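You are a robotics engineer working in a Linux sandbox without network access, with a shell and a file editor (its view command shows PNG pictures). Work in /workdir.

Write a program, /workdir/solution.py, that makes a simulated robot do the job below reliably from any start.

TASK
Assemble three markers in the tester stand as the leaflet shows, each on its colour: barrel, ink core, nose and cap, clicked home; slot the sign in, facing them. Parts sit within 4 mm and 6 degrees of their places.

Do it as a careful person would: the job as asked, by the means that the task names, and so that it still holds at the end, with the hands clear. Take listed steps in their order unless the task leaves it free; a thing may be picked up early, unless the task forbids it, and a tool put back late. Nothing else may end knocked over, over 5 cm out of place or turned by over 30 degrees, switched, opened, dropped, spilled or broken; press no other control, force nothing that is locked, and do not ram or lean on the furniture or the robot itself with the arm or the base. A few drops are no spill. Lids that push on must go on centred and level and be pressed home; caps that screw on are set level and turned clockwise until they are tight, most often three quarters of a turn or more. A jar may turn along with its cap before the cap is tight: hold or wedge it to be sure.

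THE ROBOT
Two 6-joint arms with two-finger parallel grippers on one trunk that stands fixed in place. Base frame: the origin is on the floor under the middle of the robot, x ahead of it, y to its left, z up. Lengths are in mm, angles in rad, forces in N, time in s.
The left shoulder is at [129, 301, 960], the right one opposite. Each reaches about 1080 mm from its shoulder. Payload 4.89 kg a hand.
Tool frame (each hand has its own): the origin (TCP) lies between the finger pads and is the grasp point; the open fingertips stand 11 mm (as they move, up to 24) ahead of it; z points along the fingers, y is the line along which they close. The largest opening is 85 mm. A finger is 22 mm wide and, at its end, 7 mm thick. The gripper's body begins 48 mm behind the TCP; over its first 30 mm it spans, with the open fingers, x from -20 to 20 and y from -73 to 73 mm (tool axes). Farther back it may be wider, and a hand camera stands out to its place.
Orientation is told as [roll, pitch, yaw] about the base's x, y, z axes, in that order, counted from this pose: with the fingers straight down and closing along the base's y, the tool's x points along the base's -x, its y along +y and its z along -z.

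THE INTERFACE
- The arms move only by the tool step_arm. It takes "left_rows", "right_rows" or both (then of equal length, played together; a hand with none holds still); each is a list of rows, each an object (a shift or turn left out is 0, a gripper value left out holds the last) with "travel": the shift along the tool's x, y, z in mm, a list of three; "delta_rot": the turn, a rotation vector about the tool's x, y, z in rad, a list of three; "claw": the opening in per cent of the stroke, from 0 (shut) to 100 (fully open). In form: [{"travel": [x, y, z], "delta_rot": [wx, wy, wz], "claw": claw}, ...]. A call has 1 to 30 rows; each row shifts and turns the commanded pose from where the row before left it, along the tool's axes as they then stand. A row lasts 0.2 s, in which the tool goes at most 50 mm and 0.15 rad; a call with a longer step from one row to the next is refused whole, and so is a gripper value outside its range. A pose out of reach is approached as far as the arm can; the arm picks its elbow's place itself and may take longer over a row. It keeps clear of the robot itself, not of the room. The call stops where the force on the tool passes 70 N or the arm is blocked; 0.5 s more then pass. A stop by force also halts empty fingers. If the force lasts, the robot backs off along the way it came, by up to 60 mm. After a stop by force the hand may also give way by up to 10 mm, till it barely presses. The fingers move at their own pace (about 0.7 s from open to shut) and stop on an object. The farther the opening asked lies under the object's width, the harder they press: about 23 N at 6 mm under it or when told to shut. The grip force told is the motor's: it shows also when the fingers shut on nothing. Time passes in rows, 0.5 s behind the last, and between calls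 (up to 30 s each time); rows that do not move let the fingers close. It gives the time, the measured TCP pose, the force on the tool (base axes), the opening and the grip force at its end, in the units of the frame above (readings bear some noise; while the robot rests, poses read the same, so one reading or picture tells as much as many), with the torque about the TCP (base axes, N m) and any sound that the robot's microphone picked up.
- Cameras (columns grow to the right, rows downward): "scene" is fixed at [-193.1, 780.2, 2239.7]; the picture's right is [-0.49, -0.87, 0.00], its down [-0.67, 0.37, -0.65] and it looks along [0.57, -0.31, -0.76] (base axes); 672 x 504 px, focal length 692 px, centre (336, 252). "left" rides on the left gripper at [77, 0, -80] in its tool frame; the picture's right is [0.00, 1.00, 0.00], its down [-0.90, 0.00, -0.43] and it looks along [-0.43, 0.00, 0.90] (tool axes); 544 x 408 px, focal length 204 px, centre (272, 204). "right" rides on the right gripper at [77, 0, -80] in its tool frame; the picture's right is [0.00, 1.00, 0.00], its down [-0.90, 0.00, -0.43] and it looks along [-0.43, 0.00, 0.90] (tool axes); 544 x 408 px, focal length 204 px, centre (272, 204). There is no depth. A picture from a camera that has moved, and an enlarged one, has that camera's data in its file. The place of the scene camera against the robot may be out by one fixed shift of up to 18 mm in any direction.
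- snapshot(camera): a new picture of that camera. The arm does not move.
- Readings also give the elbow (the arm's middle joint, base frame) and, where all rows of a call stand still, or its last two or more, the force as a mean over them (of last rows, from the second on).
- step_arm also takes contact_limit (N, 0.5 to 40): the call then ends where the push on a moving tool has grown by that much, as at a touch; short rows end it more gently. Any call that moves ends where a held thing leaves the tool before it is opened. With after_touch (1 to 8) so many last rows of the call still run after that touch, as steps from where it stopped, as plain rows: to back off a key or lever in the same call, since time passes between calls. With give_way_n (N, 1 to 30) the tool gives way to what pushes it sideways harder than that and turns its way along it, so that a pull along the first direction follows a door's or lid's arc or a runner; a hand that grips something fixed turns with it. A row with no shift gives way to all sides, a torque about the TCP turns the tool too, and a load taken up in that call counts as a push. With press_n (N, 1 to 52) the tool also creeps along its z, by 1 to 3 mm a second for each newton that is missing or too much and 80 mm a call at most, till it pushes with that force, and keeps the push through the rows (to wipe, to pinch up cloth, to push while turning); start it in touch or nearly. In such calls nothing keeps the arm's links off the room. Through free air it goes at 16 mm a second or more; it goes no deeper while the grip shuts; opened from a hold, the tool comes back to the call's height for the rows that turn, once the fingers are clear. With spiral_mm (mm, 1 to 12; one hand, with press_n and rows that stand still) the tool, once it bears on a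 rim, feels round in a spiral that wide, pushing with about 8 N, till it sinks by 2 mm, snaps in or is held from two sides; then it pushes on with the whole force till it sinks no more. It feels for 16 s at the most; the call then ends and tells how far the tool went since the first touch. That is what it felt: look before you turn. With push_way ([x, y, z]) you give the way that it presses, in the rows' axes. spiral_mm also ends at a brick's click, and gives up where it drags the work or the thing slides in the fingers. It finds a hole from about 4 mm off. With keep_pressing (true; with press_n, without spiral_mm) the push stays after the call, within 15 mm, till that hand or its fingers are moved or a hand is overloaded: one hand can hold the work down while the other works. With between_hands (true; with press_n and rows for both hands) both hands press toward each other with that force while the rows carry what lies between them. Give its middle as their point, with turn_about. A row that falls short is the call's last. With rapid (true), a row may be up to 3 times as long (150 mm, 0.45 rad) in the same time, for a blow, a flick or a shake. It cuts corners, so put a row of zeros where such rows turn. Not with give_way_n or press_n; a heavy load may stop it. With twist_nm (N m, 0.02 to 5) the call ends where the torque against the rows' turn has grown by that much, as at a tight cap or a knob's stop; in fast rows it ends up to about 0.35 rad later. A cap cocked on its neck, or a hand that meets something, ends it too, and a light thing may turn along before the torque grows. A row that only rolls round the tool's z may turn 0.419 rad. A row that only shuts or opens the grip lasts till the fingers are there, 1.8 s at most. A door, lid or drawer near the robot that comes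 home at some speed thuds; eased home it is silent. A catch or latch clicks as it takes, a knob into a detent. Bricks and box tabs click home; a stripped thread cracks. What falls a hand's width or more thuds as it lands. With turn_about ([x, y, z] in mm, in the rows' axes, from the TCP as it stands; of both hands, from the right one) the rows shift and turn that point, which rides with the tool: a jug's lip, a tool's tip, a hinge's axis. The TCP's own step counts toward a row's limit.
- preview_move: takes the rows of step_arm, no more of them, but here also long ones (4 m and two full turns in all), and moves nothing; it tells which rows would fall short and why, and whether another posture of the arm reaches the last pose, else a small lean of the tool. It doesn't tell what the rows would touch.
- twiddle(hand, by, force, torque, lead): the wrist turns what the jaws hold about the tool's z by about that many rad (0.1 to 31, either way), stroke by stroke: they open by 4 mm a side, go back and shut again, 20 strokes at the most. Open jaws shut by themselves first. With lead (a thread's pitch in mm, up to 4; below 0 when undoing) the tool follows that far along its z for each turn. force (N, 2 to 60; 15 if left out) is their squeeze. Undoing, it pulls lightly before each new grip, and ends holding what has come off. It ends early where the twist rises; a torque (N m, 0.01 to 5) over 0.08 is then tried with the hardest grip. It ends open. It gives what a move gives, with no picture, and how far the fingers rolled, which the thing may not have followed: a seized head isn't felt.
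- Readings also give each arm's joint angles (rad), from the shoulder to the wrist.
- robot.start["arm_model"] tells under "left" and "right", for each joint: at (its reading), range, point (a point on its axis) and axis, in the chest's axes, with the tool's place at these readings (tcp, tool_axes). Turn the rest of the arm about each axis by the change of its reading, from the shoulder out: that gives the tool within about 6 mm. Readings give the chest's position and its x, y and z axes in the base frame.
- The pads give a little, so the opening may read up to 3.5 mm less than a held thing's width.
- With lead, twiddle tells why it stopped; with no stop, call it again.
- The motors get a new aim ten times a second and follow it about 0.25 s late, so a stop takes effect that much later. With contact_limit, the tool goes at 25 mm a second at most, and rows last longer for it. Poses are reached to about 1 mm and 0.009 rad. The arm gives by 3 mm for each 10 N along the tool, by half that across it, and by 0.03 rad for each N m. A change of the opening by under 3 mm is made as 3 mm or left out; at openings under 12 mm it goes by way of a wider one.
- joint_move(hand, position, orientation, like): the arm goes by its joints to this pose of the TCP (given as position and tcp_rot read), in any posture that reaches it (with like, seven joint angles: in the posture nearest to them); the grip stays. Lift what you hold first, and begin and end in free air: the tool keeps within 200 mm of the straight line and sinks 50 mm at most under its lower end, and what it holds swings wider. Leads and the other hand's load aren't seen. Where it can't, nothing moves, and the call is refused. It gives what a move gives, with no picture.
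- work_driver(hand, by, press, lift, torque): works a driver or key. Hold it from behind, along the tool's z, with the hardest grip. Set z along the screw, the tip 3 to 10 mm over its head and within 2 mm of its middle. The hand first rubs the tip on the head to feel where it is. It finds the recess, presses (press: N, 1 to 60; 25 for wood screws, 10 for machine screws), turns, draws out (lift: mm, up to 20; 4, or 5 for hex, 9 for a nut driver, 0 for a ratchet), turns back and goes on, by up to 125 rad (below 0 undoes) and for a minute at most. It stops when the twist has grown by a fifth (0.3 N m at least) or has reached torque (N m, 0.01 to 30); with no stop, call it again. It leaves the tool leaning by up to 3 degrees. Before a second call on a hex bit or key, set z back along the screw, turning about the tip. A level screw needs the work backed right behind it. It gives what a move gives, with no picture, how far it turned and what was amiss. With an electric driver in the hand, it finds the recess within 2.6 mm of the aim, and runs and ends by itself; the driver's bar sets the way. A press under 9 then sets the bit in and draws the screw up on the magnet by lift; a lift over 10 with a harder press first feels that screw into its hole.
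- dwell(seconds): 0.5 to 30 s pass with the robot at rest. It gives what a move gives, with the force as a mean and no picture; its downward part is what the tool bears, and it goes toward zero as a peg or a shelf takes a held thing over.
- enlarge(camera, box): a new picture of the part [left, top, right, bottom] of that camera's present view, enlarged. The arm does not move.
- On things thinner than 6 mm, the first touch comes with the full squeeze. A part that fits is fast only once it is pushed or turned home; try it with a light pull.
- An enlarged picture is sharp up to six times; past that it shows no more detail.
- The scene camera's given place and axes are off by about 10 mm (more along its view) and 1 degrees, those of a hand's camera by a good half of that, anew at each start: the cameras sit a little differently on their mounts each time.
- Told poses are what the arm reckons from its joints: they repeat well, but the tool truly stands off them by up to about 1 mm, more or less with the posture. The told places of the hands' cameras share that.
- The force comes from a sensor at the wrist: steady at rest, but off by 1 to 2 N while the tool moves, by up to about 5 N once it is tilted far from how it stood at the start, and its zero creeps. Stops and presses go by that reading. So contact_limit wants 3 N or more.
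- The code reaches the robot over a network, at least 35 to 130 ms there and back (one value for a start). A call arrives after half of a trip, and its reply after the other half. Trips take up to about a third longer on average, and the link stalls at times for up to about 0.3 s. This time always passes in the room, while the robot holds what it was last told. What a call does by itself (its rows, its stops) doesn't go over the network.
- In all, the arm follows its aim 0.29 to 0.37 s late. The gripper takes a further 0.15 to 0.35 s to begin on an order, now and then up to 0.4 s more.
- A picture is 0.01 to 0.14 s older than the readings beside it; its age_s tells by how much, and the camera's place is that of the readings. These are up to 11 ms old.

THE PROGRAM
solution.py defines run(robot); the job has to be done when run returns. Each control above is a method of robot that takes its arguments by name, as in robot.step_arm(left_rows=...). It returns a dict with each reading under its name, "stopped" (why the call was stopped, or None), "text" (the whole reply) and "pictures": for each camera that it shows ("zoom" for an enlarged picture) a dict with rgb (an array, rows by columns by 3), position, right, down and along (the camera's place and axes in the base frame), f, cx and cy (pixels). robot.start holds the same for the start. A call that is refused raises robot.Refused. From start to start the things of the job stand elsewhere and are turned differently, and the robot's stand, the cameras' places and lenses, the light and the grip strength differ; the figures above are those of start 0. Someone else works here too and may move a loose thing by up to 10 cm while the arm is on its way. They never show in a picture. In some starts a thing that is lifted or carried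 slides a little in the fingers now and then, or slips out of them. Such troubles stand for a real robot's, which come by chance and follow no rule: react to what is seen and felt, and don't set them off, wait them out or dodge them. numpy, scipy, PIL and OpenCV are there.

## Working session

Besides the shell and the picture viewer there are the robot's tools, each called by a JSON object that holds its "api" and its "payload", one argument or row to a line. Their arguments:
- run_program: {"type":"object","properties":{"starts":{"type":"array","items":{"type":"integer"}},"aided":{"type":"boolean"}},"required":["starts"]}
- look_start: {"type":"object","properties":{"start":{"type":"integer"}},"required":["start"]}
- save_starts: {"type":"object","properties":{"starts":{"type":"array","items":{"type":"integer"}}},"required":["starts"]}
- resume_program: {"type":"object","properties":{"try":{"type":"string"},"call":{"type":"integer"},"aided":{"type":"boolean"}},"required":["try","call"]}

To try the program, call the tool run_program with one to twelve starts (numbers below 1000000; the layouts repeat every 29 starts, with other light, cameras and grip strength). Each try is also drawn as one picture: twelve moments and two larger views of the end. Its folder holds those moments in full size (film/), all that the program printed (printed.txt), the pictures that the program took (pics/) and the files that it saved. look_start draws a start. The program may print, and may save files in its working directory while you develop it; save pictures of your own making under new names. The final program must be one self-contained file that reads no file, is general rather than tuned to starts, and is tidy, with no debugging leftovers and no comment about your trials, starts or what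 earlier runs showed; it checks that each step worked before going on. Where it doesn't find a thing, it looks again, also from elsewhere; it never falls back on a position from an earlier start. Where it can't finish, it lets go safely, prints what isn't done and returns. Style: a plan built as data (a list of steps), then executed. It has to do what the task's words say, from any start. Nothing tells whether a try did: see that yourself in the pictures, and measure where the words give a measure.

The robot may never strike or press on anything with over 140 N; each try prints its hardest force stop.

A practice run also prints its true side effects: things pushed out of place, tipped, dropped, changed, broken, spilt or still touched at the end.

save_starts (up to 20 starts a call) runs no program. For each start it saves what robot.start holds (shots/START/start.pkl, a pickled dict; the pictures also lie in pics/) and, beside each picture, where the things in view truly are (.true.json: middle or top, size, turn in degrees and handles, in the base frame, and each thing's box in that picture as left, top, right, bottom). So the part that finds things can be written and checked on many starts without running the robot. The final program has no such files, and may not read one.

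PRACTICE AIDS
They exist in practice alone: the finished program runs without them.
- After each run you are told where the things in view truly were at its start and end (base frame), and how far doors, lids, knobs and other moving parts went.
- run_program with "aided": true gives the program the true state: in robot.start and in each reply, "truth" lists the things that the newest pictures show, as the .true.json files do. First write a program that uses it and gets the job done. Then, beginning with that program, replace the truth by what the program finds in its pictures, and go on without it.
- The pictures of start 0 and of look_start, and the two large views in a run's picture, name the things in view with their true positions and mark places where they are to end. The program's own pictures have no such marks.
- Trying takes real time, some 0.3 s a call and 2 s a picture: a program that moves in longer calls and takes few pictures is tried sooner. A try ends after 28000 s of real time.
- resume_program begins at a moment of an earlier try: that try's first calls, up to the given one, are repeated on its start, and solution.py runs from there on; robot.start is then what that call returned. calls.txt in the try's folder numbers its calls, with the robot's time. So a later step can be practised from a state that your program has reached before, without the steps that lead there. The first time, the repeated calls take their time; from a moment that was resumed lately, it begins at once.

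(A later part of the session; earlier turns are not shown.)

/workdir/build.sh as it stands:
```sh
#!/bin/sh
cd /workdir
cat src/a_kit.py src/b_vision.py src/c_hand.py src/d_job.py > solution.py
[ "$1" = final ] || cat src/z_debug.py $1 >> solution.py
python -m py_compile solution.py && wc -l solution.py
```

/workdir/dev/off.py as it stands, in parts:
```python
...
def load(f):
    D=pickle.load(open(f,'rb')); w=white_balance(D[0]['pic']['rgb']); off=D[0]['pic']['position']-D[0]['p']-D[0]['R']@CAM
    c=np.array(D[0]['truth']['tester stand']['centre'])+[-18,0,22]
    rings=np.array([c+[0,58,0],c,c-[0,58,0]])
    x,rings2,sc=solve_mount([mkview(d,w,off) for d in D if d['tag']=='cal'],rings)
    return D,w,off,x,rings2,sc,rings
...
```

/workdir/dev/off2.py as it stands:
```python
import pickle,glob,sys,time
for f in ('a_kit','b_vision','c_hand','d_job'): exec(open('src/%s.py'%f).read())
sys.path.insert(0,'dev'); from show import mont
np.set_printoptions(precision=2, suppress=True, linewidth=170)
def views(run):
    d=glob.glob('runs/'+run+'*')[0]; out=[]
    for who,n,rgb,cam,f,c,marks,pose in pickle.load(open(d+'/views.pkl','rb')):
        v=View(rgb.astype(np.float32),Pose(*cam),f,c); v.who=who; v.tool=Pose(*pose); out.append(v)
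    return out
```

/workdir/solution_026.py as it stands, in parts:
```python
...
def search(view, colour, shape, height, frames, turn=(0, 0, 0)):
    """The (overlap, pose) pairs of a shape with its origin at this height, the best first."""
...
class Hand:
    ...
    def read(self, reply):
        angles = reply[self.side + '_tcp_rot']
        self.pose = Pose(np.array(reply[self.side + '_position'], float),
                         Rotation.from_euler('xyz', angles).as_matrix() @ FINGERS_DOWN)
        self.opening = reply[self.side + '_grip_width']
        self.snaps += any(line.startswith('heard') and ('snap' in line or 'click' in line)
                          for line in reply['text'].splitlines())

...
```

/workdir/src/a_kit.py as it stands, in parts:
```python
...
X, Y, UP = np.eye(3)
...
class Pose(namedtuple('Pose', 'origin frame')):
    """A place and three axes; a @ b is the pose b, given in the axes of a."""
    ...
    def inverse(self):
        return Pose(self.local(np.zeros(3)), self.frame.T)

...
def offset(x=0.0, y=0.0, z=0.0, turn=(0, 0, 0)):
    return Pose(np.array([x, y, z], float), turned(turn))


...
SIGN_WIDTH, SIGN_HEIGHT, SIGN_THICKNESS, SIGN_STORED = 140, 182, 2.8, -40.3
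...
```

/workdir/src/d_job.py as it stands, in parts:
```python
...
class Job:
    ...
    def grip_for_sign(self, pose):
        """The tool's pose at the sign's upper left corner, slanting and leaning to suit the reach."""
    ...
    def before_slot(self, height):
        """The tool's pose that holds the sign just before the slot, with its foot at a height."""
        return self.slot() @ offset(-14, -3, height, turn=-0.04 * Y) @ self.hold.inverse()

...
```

View /workdir/v/a.png

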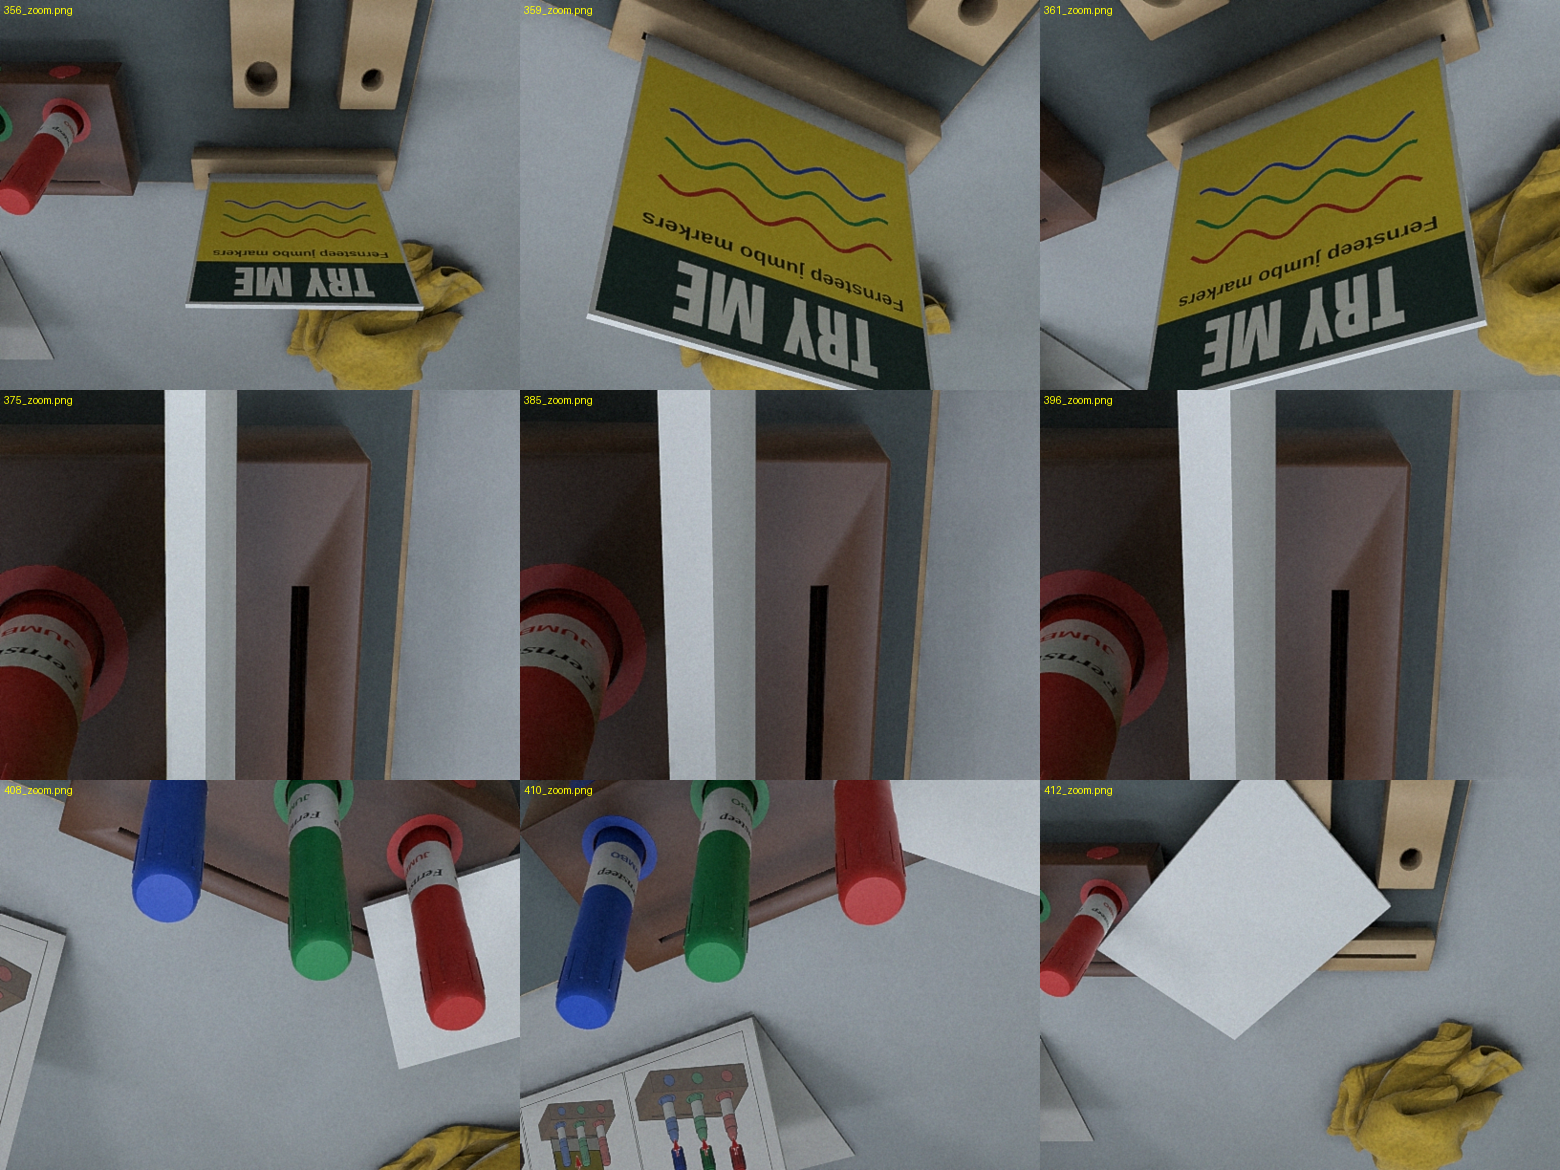

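```bash
cd /workdir && ./build.sh
```

```text
1533 solution.py
```

{"api": "run_program", "payload": {
  "starts": [103],
  "aided": true
}}

```text
start 103: the program ran to its end; ended at 587 s after 355 calls; force stops 0; side effects: none; picture: runs/027_start103/film.png
truly, at the start (base frame, mm): red marker barrel middle [820.0, 500.0, 796.0], turned -90.0 degrees; red ink core middle [745.0, 580.0, 800.0], turned -90.0 degrees; green marker barrel middle [670.0, 500.0, 796.0], turned -90.0 degrees; green ink core middle [820.0, 580.0, 800.0], turned -90.0 degrees; blue marker barrel middle [745.0, 500.0, 796.0], turned -90.0 degrees; blue ink core middle [670.0, 580.0, 800.0], turned -90.0 degrees; tester sign middle [896.0, 527.0, 844.0], turned -90.0 degrees; red marker nose middle [820.0, 100.0, 783.0], turned -90.0 degrees; red jumbo cap middle [670.0, 20.0, 782.0], turned -90.0 degrees; green marker nose middle [745.0, 100.0, 783.0], turned -90.0 degrees; green jumbo cap middle [820.0, 20.0, 782.0], turned -90.0 degrees; blue marker nose middle [670.0, 100.0, 783.0], turned -90.0 degrees; blue jumbo cap middle [745.0, 20.0, 782.0], turned -90.0 degrees
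truly, at the end (base frame, mm): red marker barrel middle [844.0, 358.0, 806.0], turned -81.0 degrees; red ink core middle [844.0, 359.0, 814.0], turned -91.0 degrees; green marker barrel middle [844.0, 300.0, 806.0], turned -72.0 degrees; green ink core middle [844.0, 299.0, 814.0], turned -91.0 degrees; blue marker barrel middle [844.0, 243.0, 806.0], turned -90.0 degrees; blue ink core middle [844.0, 243.0, 814.0], turned -91.0 degrees; tester sign middle [894.0, 300.0, 854.0], turned -90.0 degrees; red marker nose middle [844.0, 358.0, 863.0], turned -90.0 degrees; red jumbo cap middle [844.0, 358.0, 876.0], turned -90.0 degrees; green marker nose middle [844.0, 300.0, 863.0], turned -90.0 degrees; green jumbo cap middle [844.0, 300.0, 876.0], turned -75.0 degrees; blue marker nose middle [844.0, 243.0, 863.0], turned -90.0 degrees; blue jumbo cap middle [844.0, 243.0, 876.0], turned -90.0 degrees; marker kit board middle [785.0, 300.0, 757.0], turned -90.0 degrees; tester stand middle [863.0, 300.0, 771.0], turned -90.0 degrees
The green barrel slipped out of the fingers.
All steps done.
```

```bash
cd /workdir && cat > solution.py <<'EOF'
import numpy as np
def run(robot):
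    s=robot.start
    print({k:s[k] for k in s if k.startswith('left_')})
    r=robot.snapshot(camera='left')
    print([t for t in r.get('truth',[]) if 'sign' in t['name']])
    r=robot.snapshot(camera='scene')
    print([t for t in r.get('truth',[]) if 'sign' in t['name']])
    r=robot.enlarge(camera='scene',box=[200,130,400,280])
    r=robot.dwell(seconds=1)
    print(r['text'])
EOF
```

```text
(no output)
```

{"api": "resume_program", "payload": {
  "try": "026_start103",
  "call": 330,
  "aided": true
}}

```text
start 103: the program ran to its end; ended at 547 s after 4 calls; force stops 0; side effects: tester sign is still touched; picture: runs/028_start103/film.png
truly, at the start (base frame, mm): red marker barrel middle [820.0, 500.0, 796.0], turned -90.0 degrees; red ink core middle [745.0, 580.0, 800.0], turned -90.0 degrees; green marker barrel middle [670.0, 500.0, 796.0], turned -90.0 degrees; green ink core middle [820.0, 580.0, 800.0], turned -90.0 degrees; blue marker barrel middle [745.0, 500.0, 796.0], turned -90.0 degrees; blue ink core middle [670.0, 580.0, 800.0], turned -90.0 degrees; tester sign middle [896.0, 527.0, 844.0], turned -90.0 degrees; red marker nose middle [820.0, 100.0, 783.0], turned -90.0 degrees; red jumbo cap middle [670.0, 20.0, 782.0], turned -90.0 degrees; green marker nose middle [745.0, 100.0, 783.0], turned -90.0 degrees; green jumbo cap middle [820.0, 20.0, 782.0], turned -90.0 degrees; blue marker nose middle [670.0, 100.0, 783.0], turned -90.0 degrees; blue jumbo cap middle [745.0, 20.0, 782.0], turned -90.0 degrees
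truly, at the end (base frame, mm): red marker barrel middle [844.0, 357.0, 806.0], turned -90.0 degrees; green marker barrel middle [844.0, 299.0, 806.0], turned -90.0 degrees; blue marker barrel middle [844.0, 242.0, 806.0], turned -80.0 degrees; tester sign middle [879.0, 386.0, 871.0], turned -84.0 degrees; red marker nose middle [844.0, 357.0, 863.0], turned -90.0 degrees; red jumbo cap middle [844.0, 357.0, 876.0], turned -90.0 degrees; green marker nose middle [844.0, 299.0, 863.0], turned -90.0 degrees; green jumbo cap middle [844.0, 299.0, 876.0], turned -90.0 degrees; blue marker nose middle [844.0, 242.0, 863.0], turned -90.0 degrees; blue jumbo cap middle [844.0, 242.0, 876.0], turned -90.0 degrees; tester stand middle [863.0, 300.0, 771.0], turned -90.0 degrees; marker kit board middle [785.0, 300.0, 757.0], turned -90.0 degrees; yellow school t-shirt middle [1104.0, 631.0, 772.0], its own corners (two of the hem, then the upper outer ends) [[1189.0, 645.0, 742.0], [1112.0, 627.0, 741.0], [1056.0, 729.0, 741.0], [1161.0, 557.0, 741.0]], the middle of its top edge [1014.0, 658.0, 742.0], 20% lying open; leaflet middle [1107.0, 15.0, 873.0], turned -89.0 degrees
{'left_position': [874.8, 347.5, 953.0], 'left_tcp_rot': [0.04, -0.098, -1.575], 'left_wrist_force': [-0.1, 0.1, 3.9], 'left_moment': [0.39, 0.06, 0.02], 'left_grip_width': 2.7, 'left_grip_force': 19.8, 'left_joint angles': [-0.106, 0.813, 0.0, 0.916, 1.758, 1.468, -1.677], 'left_elbow': [368.1, 446.0, 1251.8]}
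[{'name': 'tester sign', 'centre': [879.0, 386.0, 871.0], 'size': [140.0, 3.0, 182.0], 'yaw': -84.0, 'tilt': 69, 'foot_top_z': [774.0, 969.0]}]
[{'name': 'tester sign', 'centre': [879.0, 386.0, 871.0], 'size': [140.0, 3.0, 182.0], 'yaw': -84.0, 'tilt': 69, 'foot_top_z': [774.0, 969.0]}]
time_s: 547.1
left_position: [874.9, 347.3, 952.7]
left_tcp_rot: [0.04, -0.098, -1.573]
left_wrist_force: [-0.3, 0.1, 3.7]
left_mean force: [-0.03, 0.13, 3.88]
left_moment: [0.36, 0.05, 0.02]
left_grip_width: 2.7
left_grip_force: 20.0
left_joint angles: [-0.106, 0.812, 0.0, 0.918, 1.759, 1.468, -1.674]
left_elbow: [366.9, 446.1, 1251.9]
right_position: [450.6, -449.9, 1099.6]
right_tcp_rot: [0.002, 0.0, -0.002]
right_wrist_force: [-0.1, 0.1, 0.2]
right_mean force: [-0.06, 0.01, 0.06]
right_moment: [-0.01, -0.03, 0.0]
right_grip_width: 85.3
right_grip_force: 0.0
right_joint angles: [-0.426, -0.295, 0.0, 1.929, 1.634, 1.569, -0.424]
right_elbow: [-49.1, -363.0, 1367.0]
chest position: [-0.1, -0.1, 960.1]
chest axes: [[1.0, 0.0, 0.0001], [0.0, 1.0, 0.0], [-0.0001, 0.0, 1.0]]
```

```bash
cd /workdir && cp solution_026.py solution.py && ls runs/028_start103/pics runs/028_start103/film; python - <<'EOF'
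import glob
from PIL import Image, ImageDraw
fs=sorted(glob.glob('/workdir/runs/028_start103/pics/*.png'))[-3:]
print(fs)
W=640;H=480
im=Image.new('RGB',(W*len(fs),H))
for i,f in enumerate(fs):
    a=Image.open(f).resize((W,H)); ImageDraw.Draw(a).text((4,4),f[-12:],fill='yellow'); im.paste(a,(W*i,0))
im.save('/workdir/v/a.png')
EOF
head -c 600 runs/026_start103/calls.txt; ls runs/026_start103
```

```text
runs/028_start103/film:
00_0s.png
01_27s.png
02_53s.png
03_86s.png
04_114s.png
05_143s.png
06_182s.png
07_235s.png
08_296s.png
09_391s.png
10_491s.png
11_547s.png

runs/028_start103/pics:
376_left.json
376_left.png
377_scene.json
377_scene.png
378_zoom.json
378_zoom.png
['/workdir/runs/028_start103/pics/376_left.png', '/workdir/runs/028_start103/pics/377_scene.png', '/workdir/runs/028_start103/pics/378_zoom.png']
1 3.5 s step_arm
2 6.2 s step_arm
3 6.3 s enlarge
4 8.7 s step_arm
5 8.7 s enlarge
6 11.0 s step_arm
7 11.1 s enlarge
8 13.0 s step_arm
9 13.1 s enlarge
10 16.4 s step_arm
11 16.4 s enlarge
12 21.9 s step_arm
13 22.0 s enlarge
14 25.5 s step_arm
15 25.6 s enlarge
16 27.5 s step_arm
17 27.5 s enlarge
18 30.1 s step_arm
19 33.0 s step_arm
20 33.1 s enlarge
21 35.3 s step_arm
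22 35.3 s enlarge
23 37.1 s step_arm
24 37.1 s enlarge
25 39.6 s step_arm
26 40.9 s step_arm
27 42.2 s step_arm
28 44.1 s step_arm
29 48.0 s step_arm
30 50.1 s step_arm
31 50.2 s enlarge
32 50.3 s enlarge
33 52.2 s step_arm
calls.txt
film
film.png
pics
printed.txt
solution.py
```

View /workdir/v/a.png

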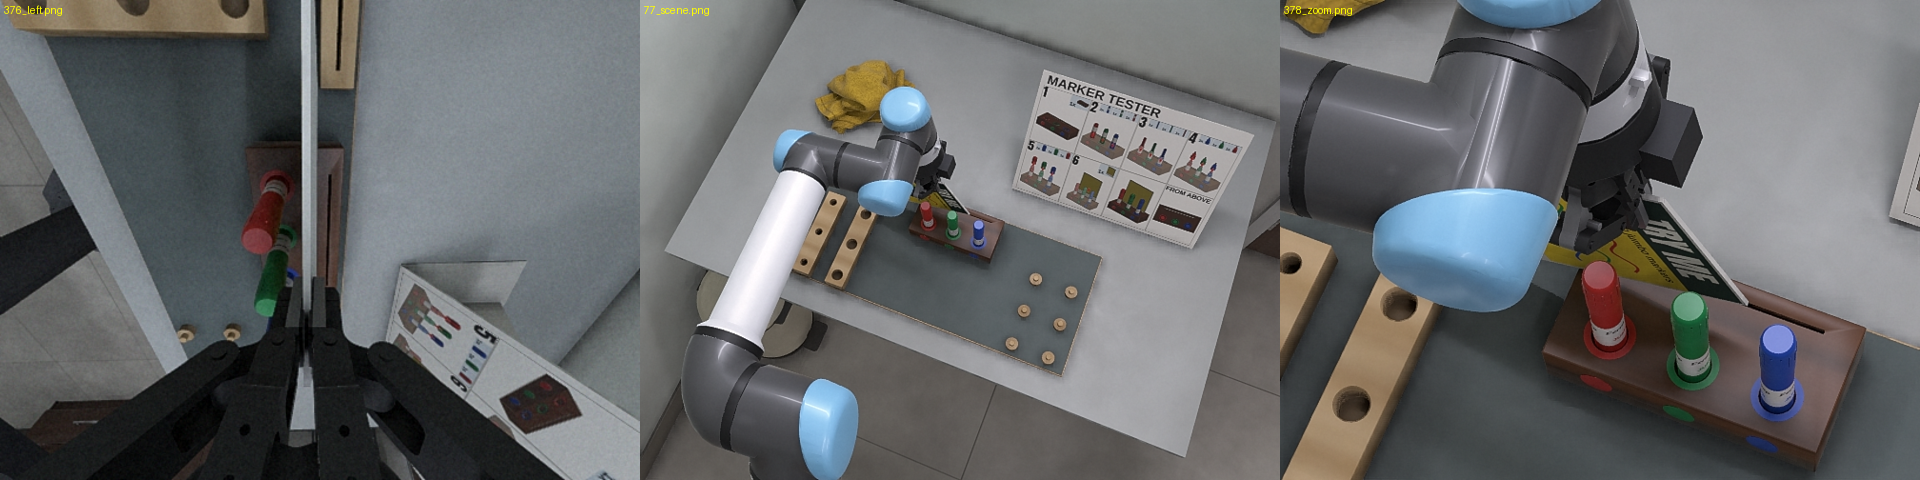

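```bash
cd /workdir && cat > solution.py <<'EOF'
import numpy as np
def run(robot):
    s=robot.start
    print({k:s[k] for k in s if k.startswith('left_')})
    print([t for t in s.get('truth',[]) if 'sign' in t['name']])
    print(s['text'][-300:])
    r=robot.snapshot(camera='left')
    print([t for t in r.get('truth',[]) if 'sign' in t['name']])
    r=robot.enlarge(camera='scene',box=[130,110,330,260])
    r=robot.dwell(seconds=1)
    print(r['left_mean force'],r['left_moment'],r['left_position'],r['left_tcp_rot'])
EOF
for s in 13 42; do for d in runs/0*_start$s; do echo $d; grep -c regrip_sign $d/log.txt; done; done; grep -l regrip_sign runs/*/log.txt
```

```text
runs/014_start13
0
runs/015_start13
0
runs/020_start13
1
runs/023_start42
2
runs/020_start13/log.txt
runs/022_start31/log.txt
runs/022_start38/log.txt
runs/023_start42/log.txt
runs/025_start19/log.txt
runs/025_start55/log.txt
runs/025_start56/log.txt
```

{"api": "resume_program", "payload": {
  "try": "026_start103",
  "call": 328,
  "aided": true
}}

```text
start 103: the program ran to its end; ended at 541 s after 3 calls; force stops 0; side effects: tester sign is still touched; picture: runs/029_start103/film.png
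truly, at the start (base frame, mm): red marker barrel middle [820.0, 500.0, 796.0], turned -90.0 degrees; red ink core middle [745.0, 580.0, 800.0], turned -90.0 degrees; green marker barrel middle [670.0, 500.0, 796.0], turned -90.0 degrees; green ink core middle [820.0, 580.0, 800.0], turned -90.0 degrees; blue marker barrel middle [745.0, 500.0, 796.0], turned -90.0 degrees; blue ink core middle [670.0, 580.0, 800.0], turned -90.0 degrees; tester sign middle [896.0, 527.0, 844.0], turned -90.0 degrees; red marker nose middle [820.0, 100.0, 783.0], turned -90.0 degrees; red jumbo cap middle [670.0, 20.0, 782.0], turned -90.0 degrees; green marker nose middle [745.0, 100.0, 783.0], turned -90.0 degrees; green jumbo cap middle [820.0, 20.0, 782.0], turned -90.0 degrees; blue marker nose middle [670.0, 100.0, 783.0], turned -90.0 degrees; blue jumbo cap middle [745.0, 20.0, 782.0], turned -90.0 degrees
truly, at the end (base frame, mm): red marker barrel middle [844.0, 357.0, 806.0], turned -90.0 degrees; green marker barrel middle [844.0, 299.0, 806.0], turned -90.0 degrees; blue marker barrel middle [844.0, 242.0, 806.0], turned -80.0 degrees; tester sign middle [895.0, 529.0, 853.0], turned -90.0 degrees; red marker nose middle [844.0, 357.0, 863.0], turned -90.0 degrees; red jumbo cap middle [844.0, 357.0, 876.0], turned -90.0 degrees; green marker nose middle [844.0, 299.0, 863.0], turned -90.0 degrees; green jumbo cap middle [844.0, 299.0, 876.0], turned -90.0 degrees; blue jumbo cap middle [844.0, 242.0, 876.0], turned -90.0 degrees; yellow school t-shirt middle [1104.0, 631.0, 772.0], its own corners (two of the hem, then the upper outer ends) [[1189.0, 645.0, 742.0], [1112.0, 627.0, 741.0], [1056.0, 729.0, 741.0], [1161.0, 557.0, 741.0]], the middle of its top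 edge [1014.0, 658.0, 742.0], 20% lying open; marker kit board middle [785.0, 300.0, 757.0], turned -90.0 degrees; tester stand middle [863.0, 300.0, 771.0], turned -90.0 degrees
{'left_position': [888.9, 577.1, 932.8], 'left_tcp_rot': [0.07, -0.105, -1.582], 'left_wrist_force': [1.3, -0.8, -0.3], 'left_mean force': [1.24, -0.92, -0.05], 'left_moment': [0.11, -0.01, 0.01], 'left_grip_width': 2.7, 'left_grip_force': 19.3, 'left_joint angles': [-0.382, 0.901, 0.0, 0.806, 1.733, 1.447, -1.958], 'left_elbow': [372.2, 538.1, 1223.9]}
[{'name': 'tester sign', 'centre': [895.0, 529.0, 853.0], 'size': [140.0, 3.0, 182.0], 'yaw': -90.0, 'tilt': 4, 'foot_top_z': [762.0, 943.0]}]
h: 85.3
right_grip_force: 0.0
right_joint angles: [-0.426, -0.295, 0.0, 1.929, 1.634, 1.569, -0.424]
right_elbow: [-49.0, -363.0, 1367.1]
left joints allow a turn about the tool's z of: [1.047, -4.887]
chest position: [0.0, -0.1, 960.1]
chest axes: [[1.0, 0.0, 0.0], [0.0, 1.0, 0.0], [0.0, 0.0, 1.0]]
[{'name': 'tester sign', 'centre': [895.0, 529.0, 853.0], 'size': [140.0, 3.0, 182.0], 'yaw': -90.0, 'tilt': 4, 'foot_top_z': [762.0, 943.0]}]
[1.21, -0.69, 0.12] [0.12, -0.01, 0.02] [888.9, 577.1, 932.7] [0.07, -0.105, -1.582]
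```

```bash
cd /workdir && cat > solution.py <<'EOF'
import numpy as np
def run(robot):
    s=robot.start
    print({k:s[k] for k in s if k.startswith('left_')})
    r=robot.snapshot(camera='left')
    print([t for t in r.get('truth',[]) if 'sign' in t['name']])
    r=robot.enlarge(camera='left',box=[172,200,372,350])
    r=robot.enlarge(camera='left',box=[172,80,372,230])
EOF
tail -n 32 runs/026_start100/calls.txt | tr '\n' ';'; grep -h -B3 'left the tool' runs/02[2-7]*/log.txt | grep -c TEXT
```

```text
303 514.1 s step_arm;304 514.2 s enlarge;305 516.7 s step_arm;306 516.9 s enlarge;307 520.1 s step_arm;308 521.6 s step_arm;309 526.5 s step_arm;310 527.9 s step_arm;311 529.2 s step_arm;312 530.9 s step_arm;313 533.0 s step_arm;314 537.8 s step_arm;315 538.9 s step_arm;316 539.0 s enlarge;317 540.5 s step_arm;318 541.9 s step_arm;319 543.2 s step_arm;320 544.5 s step_arm;321 545.8 s step_arm;322 547.1 s step_arm;323 548.2 s step_arm;324 549.8 s step_arm;325 553.1 s step_arm;326 554.6 s step_arm;327 556.1 s step_arm;328 558.0 s step_arm;329 562.4 s step_arm;330 562.5 s enlarge;331 565.0 s step_arm;332 565.1 s enlarge;333 566.5 s step_arm;334 568.8 s step_arm;17
```

{"api": "resume_program", "payload": {
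  "try": "026_start103",
  "call": 327,
  "aided": true
}}

```text
start 103: the program ran to its end; ended at 537 s after 3 calls; force stops 0; side effects: tester sign is still touched; picture: runs/030_start103/film.png
truly, at the start (base frame, mm): red marker barrel middle [820.0, 500.0, 796.0], turned -90.0 degrees; red ink core middle [745.0, 580.0, 800.0], turned -90.0 degrees; green marker barrel middle [670.0, 500.0, 796.0], turned -90.0 degrees; green ink core middle [820.0, 580.0, 800.0], turned -90.0 degrees; blue marker barrel middle [745.0, 500.0, 796.0], turned -90.0 degrees; blue ink core middle [670.0, 580.0, 800.0], turned -90.0 degrees; tester sign middle [896.0, 527.0, 844.0], turned -90.0 degrees; red marker nose middle [820.0, 100.0, 783.0], turned -90.0 degrees; red jumbo cap middle [670.0, 20.0, 782.0], turned -90.0 degrees; green marker nose middle [745.0, 100.0, 783.0], turned -90.0 degrees; green jumbo cap middle [820.0, 20.0, 782.0], turned -90.0 degrees; blue marker nose middle [670.0, 100.0, 783.0], turned -90.0 degrees; blue jumbo cap middle [745.0, 20.0, 782.0], turned -90.0 degrees
truly, at the end (base frame, mm): red marker barrel middle [844.0, 357.0, 806.0], turned -90.0 degrees; green marker barrel middle [844.0, 299.0, 806.0], turned -90.0 degrees; blue marker barrel middle [844.0, 242.0, 806.0], turned -80.0 degrees; tester sign middle [896.0, 527.0, 844.0], turned -90.0 degrees; red jumbo cap middle [844.0, 357.0, 876.0], turned -90.0 degrees; green jumbo cap middle [844.0, 299.0, 876.0], turned -90.0 degrees; blue jumbo cap middle [844.0, 242.0, 876.0], turned -90.0 degrees; yellow school t-shirt middle [1104.0, 631.0, 772.0], its own corners (two of the hem, then the upper outer ends) [[1189.0, 645.0, 742.0],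 [1112.0, 627.0, 741.0], [1056.0, 729.0, 741.0], [1161.0, 557.0, 741.0]], the middle of its top edge [1014.0, 658.0, 742.0], 20% lying open; marker kit board middle [785.0, 300.0, 757.0], turned -90.0 degrees; tester stand middle [863.0, 300.0, 771.0], turned -90.0 degrees
{'left_position': [891.3, 577.2, 898.9], 'left_tcp_rot': [0.07, -0.105, -1.582], 'left_wrist_force': [1.6, -1.1, -0.1], 'left_mean force': [1.06, -0.83, 0.31], 'left_moment': [0.14, 0.0, 0.02], 'left_grip_width': 2.7, 'left_grip_force': 19.3, 'left_joint angles': [-0.382, 0.927, 0.0, 0.845, 1.798, 1.447, -1.958], 'left_elbow': [378.2, 540.1, 1214.9]}
[{'name': 'tester sign', 'centre': [896.0, 527.0, 844.0], 'size': [140.0, 3.0, 182.0], 'yaw': -90.0, 'tilt': 4, 'foot_top_z': [753.0, 935.0]}]
```

{"api": "resume_program", "payload": {
  "try": "026_start103",
  "call": 328,
  "aided": true
}}

```text
start 103: the program ran to its end; ended at 540 s after 3 calls; force stops 0; side effects: tester sign is still touched; picture: runs/031_start103/film.png
truly, at the start (base frame, mm): red marker barrel middle [820.0, 500.0, 796.0], turned -90.0 degrees; red ink core middle [745.0, 580.0, 800.0], turned -90.0 degrees; green marker barrel middle [670.0, 500.0, 796.0], turned -90.0 degrees; green ink core middle [820.0, 580.0, 800.0], turned -90.0 degrees; blue marker barrel middle [745.0, 500.0, 796.0], turned -90.0 degrees; blue ink core middle [670.0, 580.0, 800.0], turned -90.0 degrees; tester sign middle [896.0, 527.0, 844.0], turned -90.0 degrees; red marker nose middle [820.0, 100.0, 783.0], turned -90.0 degrees; red jumbo cap middle [670.0, 20.0, 782.0], turned -90.0 degrees; green marker nose middle [745.0, 100.0, 783.0], turned -90.0 degrees; green jumbo cap middle [820.0, 20.0, 782.0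], turned -90.0 degrees; blue marker nose middle [670.0, 100.0, 783.0], turned -90.0 degrees; blue jumbo cap middle [745.0, 20.0, 782.0], turned -90.0 degrees
truly, at the end (base frame, mm): red marker barrel middle [844.0, 357.0, 806.0], turned -90.0 degrees; green marker barrel middle [844.0, 299.0, 806.0], turned -90.0 degrees; blue marker barrel middle [844.0, 242.0, 806.0], turned -80.0 degrees; tester sign middle [895.0, 529.0, 853.0], turned -90.0 degrees; red jumbo cap middle [844.0, 357.0, 876.0], turned -90.0 degrees; green jumbo cap middle [844.0, 299.0, 876.0], turned -90.0 degrees; blue jumbo cap middle [844.0, 242.0, 876.0], turned -90.0 degrees; yellow school t-shirt middle [1104.0, 631.0, 772.0], its own corners (two of the hem, then the upper outer ends) [[1189.0, 645.0, 742.0], [1112.0, 627.0, 741.0], [1056.0, 729.0, 741.0], [1161.0, 557.0, 741.0]], the middle of its top edge [1014.0, 658.0, 742.0], 20% lying open; marker kit board middle [785.0, 300.0, 757.0], turned -90.0 degrees; tester stand middle [863.0, 300.0, 771.0], turned -90.0 degrees
{'left_position': [888.9, 577.1, 932.8], 'left_tcp_rot': [0.07, -0.105, -1.582], 'left_wrist_force': [1.3, -0.8, -0.3], 'left_mean force': [1.24, -0.92, -0.05], 'left_moment': [0.11, -0.01, 0.01], 'left_grip_width': 2.7, 'left_grip_force': 19.3, 'left_joint angles': [-0.382, 0.901, 0.0, 0.806, 1.733, 1.447, -1.958], 'left_elbow': [372.2, 538.1, 1223.9]}
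[{'name': 'tester sign', 'centre': [895.0, 529.0, 853.0], 'size': [140.0, 3.0, 182.0], 'yaw': -90.0, 'tilt': 4, 'foot_top_z': [762.0, 943.0]}]
```

```bash
cd /workdir && cp solution_026.py solution.py && python - <<'EOF'
import glob
from PIL import Image, ImageDraw
fs=sorted(glob.glob('/workdir/runs/030_start103/pics/*.png'))[-3:]+sorted(glob.glob('/workdir/runs/031_start103/pics/*.png'))[-3:]
W=544;H=408
im=Image.new('RGB',(W*3,H*2))
for i,f in enumerate(fs):
    a=Image.open(f).resize((W,H)); ImageDraw.Draw(a).text((4,4),f[-32:],fill='yellow'); im.paste(a,(W*(i%3),H*(i//3)))
im.save('/workdir/v/a.png')
EOF
python - <<'EOF'
import glob,re
for d in sorted(glob.glob('/workdir/runs/02[0-7]*')):
    try: L=open(d+'/log.txt').read().splitlines()
    except: continue
    t0=None
    for i,l in enumerate(L):
        if re.search(r'grip 0 w',l): t0=float(l.split()[0]); n0=l.split()[1]
        if 'left the tool' in l and not any('DROPPED' in x for x in L[max(i-3,0):i+4]):
            print(d[-12:],'dt %.1f'%(float(l.split()[0])-t0),n0,l.split()[1],l[20:200])
EOF
```

```text
/020_start23 dt 4.7 #190 #192 ['stopped in row 12 (left hand): the held thing left the tool; the commanded pose is now the measured one']
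/020_start23 dt 3.6 #279 #281 ['stopped in row 6 (left hand): the held thing left the tool; the commanded pose is now the measured one']
/021_start19 dt 4.8 #44 #46 'heard: thud', 'stopped in row 14 (left hand): the held thing left the tool; the commanded pose is now the measured one']
/021_start19 dt 3.6 #135 #137 ['stopped in row 8 (left hand): the held thing left the tool; the commanded pose is now the measured one']
/021_start19 dt 3.6 #429 #431 ['stopped in row 7 (left hand): the held thing left the tool; the commanded pose is now the measured one']
/021_start19 dt 6.2 #446 #449 ['heard: thud', 'stopped in row 8 (left hand): the held thing left the tool; the commanded pose is now the measured one']
/022_start33 dt 13.5 #115 #119 ['heard: thud', 'stopped in row 4 (left hand): the held thing left the tool; the commanded pose is now the measured one']
/022_start33 dt 6.4 #277 #279 ['stopped in row 20 (left hand): the held thing left the tool; the commanded pose is now the measured one']
/022_start39 dt 4.2 #220 #222 ['stopped in row 10 (left hand): the held thing left the tool; the commanded pose is now the measured one']
/023_start40 dt 7.9 #145 #147 ['stopped in row 27 (left hand): the held thing left the tool; the commanded pose is now the measured one']
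/023_start40 dt 3.6 #232 #234 ['stopped in row 7 (left hand): the held thing left the tool; the commanded pose is now the measured one']
/023_start41 dt 8.6 #98 #100 ['stopped in row 30 (left hand): the held thing left the tool; the commanded pose is now the measured one']
/023_start41 dt 6.4 #180 #182 ['stopped in row 22 (left hand): the held thing left the tool; the commanded pose is now the measured one']
/023_start44 dt 4.9 #207 #209 ['stopped in row 11 (left hand): the held thing left the tool; the commanded pose is now the measured one']
/023_start45 dt 4.3 #276 #278 ['stopped in row 11 (left hand): the held thing left the tool; the commanded pose is now the measured one']
/023_start46 dt 3.0 #274 #276 ['stopped in row 4 (left hand): the held thing left the tool; the commanded pose is now the measured one']
/023_start46 dt 10.7 #310 #314 ['heard: thud', 'stopped in row 4 (left hand): the held thing left the tool; the commanded pose is now the measured one']
/024_start50 dt 5.7 #447 #449 ['heard: thud', 'stopped in row 18 (left hand): the held thing left the tool; the commanded pose is now the measured one']
/025_start19 dt 6.4 #158 #160 ['stopped in row 22 (left hand): the held thing left the tool; the commanded pose is now the measured one']
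/025_start50 dt 6.0 #250 #252 ['stopped in row 19 (left hand): the held thing left the tool; the commanded pose is now the measured one']
/025_start50 dt 3.9 #267 #269 ['stopped in row 8 (left hand): the held thing left the tool; the commanded pose is now the measured one']
/025_start50 dt 3.1 #285 #287 ['stopped in row 6 (left hand): the held thing left the tool; the commanded pose is now the measured one']
027_start103 dt 5.1 #48 #50 'stopped in row 14 (left hand): the held thing left the tool; the commanded pose is now the measured one']
```

View /workdir/v/a.png

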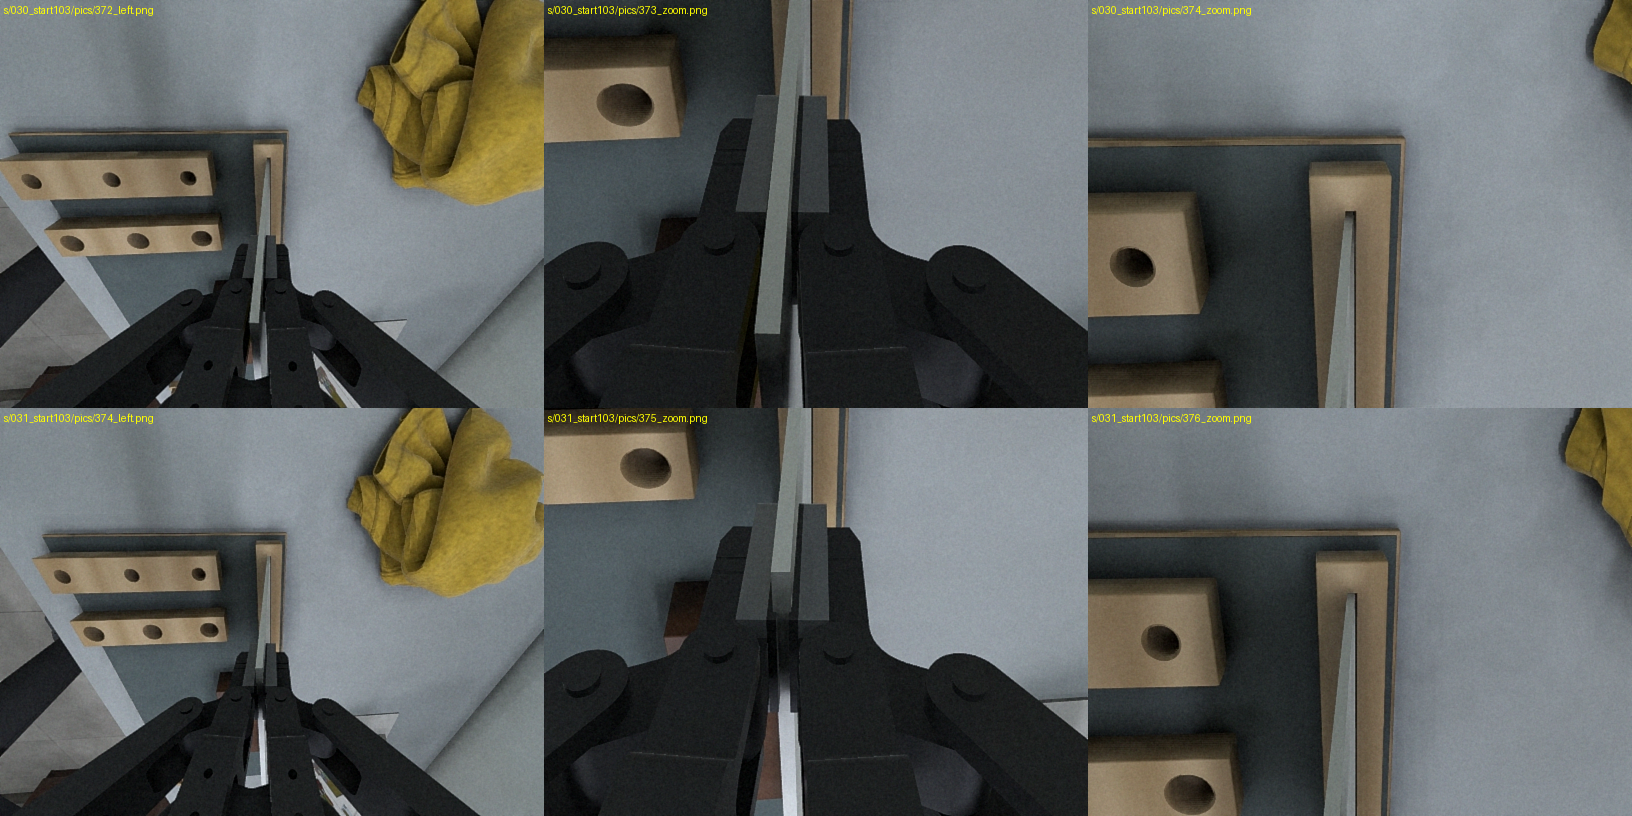

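```bash
cd /workdir && grep -h 'stretch' runs/023_*/log.txt runs/025_*/log.txt | awk '{print $NF}' | sort -n | tail -3; cat > /tmp/t2.py <<'EOF'
exec(open('dev/off2.py').read())
import glob,pickle
sh=[]
for f in sorted(glob.glob('shots/*/start.pkl')):
    s=pickle.load(open(f,'rb')); sh.append(np.array(s['chest position'])+np.array(s['arm_model']['left']['point'][0])@np.array(s['chest axes']))
sh=np.array(sh); print(len(sh),sh.min(0),sh.max(0))
class R: pass
r=R(); r.start=s
job=Job(r)
for dx,dy in ((0,-50),(0,0),(0,50),(50,-50),(50,0)):
  for lean in (0.07,-0.07):
    job.stand=Pose(np.array([844.3+dx,350+dy,793.4]),np.eye(3))
    pose=job.stand@offset(51.6+lean*85,297,SIGN_STORED,turn=-lean*Y)
    grip=job.grip_for_sign(pose); job.hold=grip.inverse()
    st=job.hand.stretch
    goal=job.before_slot(12)
    a=(pose@offset(z=34)@grip)
    print(dx,dy,lean,'lift',[round(st(pose@offset(z=z)@grip)) for z in (0,34,52,90)],'legs',[[round(st(Pose((a.origin+(goal.origin-a.origin)*t)*[1,1,0]+(goal.origin[2]+up)*UP,goal.frame))) for t in (0,.15,.3,.6,1)] for up in (0,38)])
EOF
python /tmp/t2.py
```

```text
793
796
798
29 [ 59.73 419.9  959.8 ] [ 60.2  420.22 960.2 ]
0 -50 0.07 lift [745, 752, 756, 766] legs [[765, 756, 749, 739, 734], [777, 769, 762, 752, 746]]
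0 -50 -0.07 lift [789, 800, 807, 822] legs [[777, 767, 758, 744, 734], [790, 780, 771, 757, 746]]
0 0 0.07 lift [757, 764, 768, 778] legs [[777, 766, 757, 743, 732], [789, 779, 770, 756, 745]]
0 0 -0.07 lift [791, 802, 808, 823] legs [[779, 767, 756, 738, 722], [791, 779, 768, 750, 735]]
0 50 0.07 lift [772, 779, 783, 792] legs [[791, 779, 768, 750, 734], [803, 791, 781, 763, 747]]
0 50 -0.07 lift [795, 806, 812, 826] legs [[784, 770, 757, 735, 713], [796, 782, 769, 747, 726]]
50 -50 0.07 lift [793, 799, 803, 812] legs [[812, 804, 797, 787, 782], [824, 816, 809, 799, 794]]
50 -50 -0.07 lift [817, 827, 834, 847] legs [[804, 794, 785, 771, 761], [816, 806, 797, 783, 773]]
50 0 0.07 lift [795, 801, 804, 813] legs [[813, 803, 794, 781, 770], [825, 815, 806, 792, 782]]
50 0 -0.07 lift [828, 839, 845, 858] legs [[816, 804, 793, 775, 760], [827, 815, 805, 787, 772]]
```

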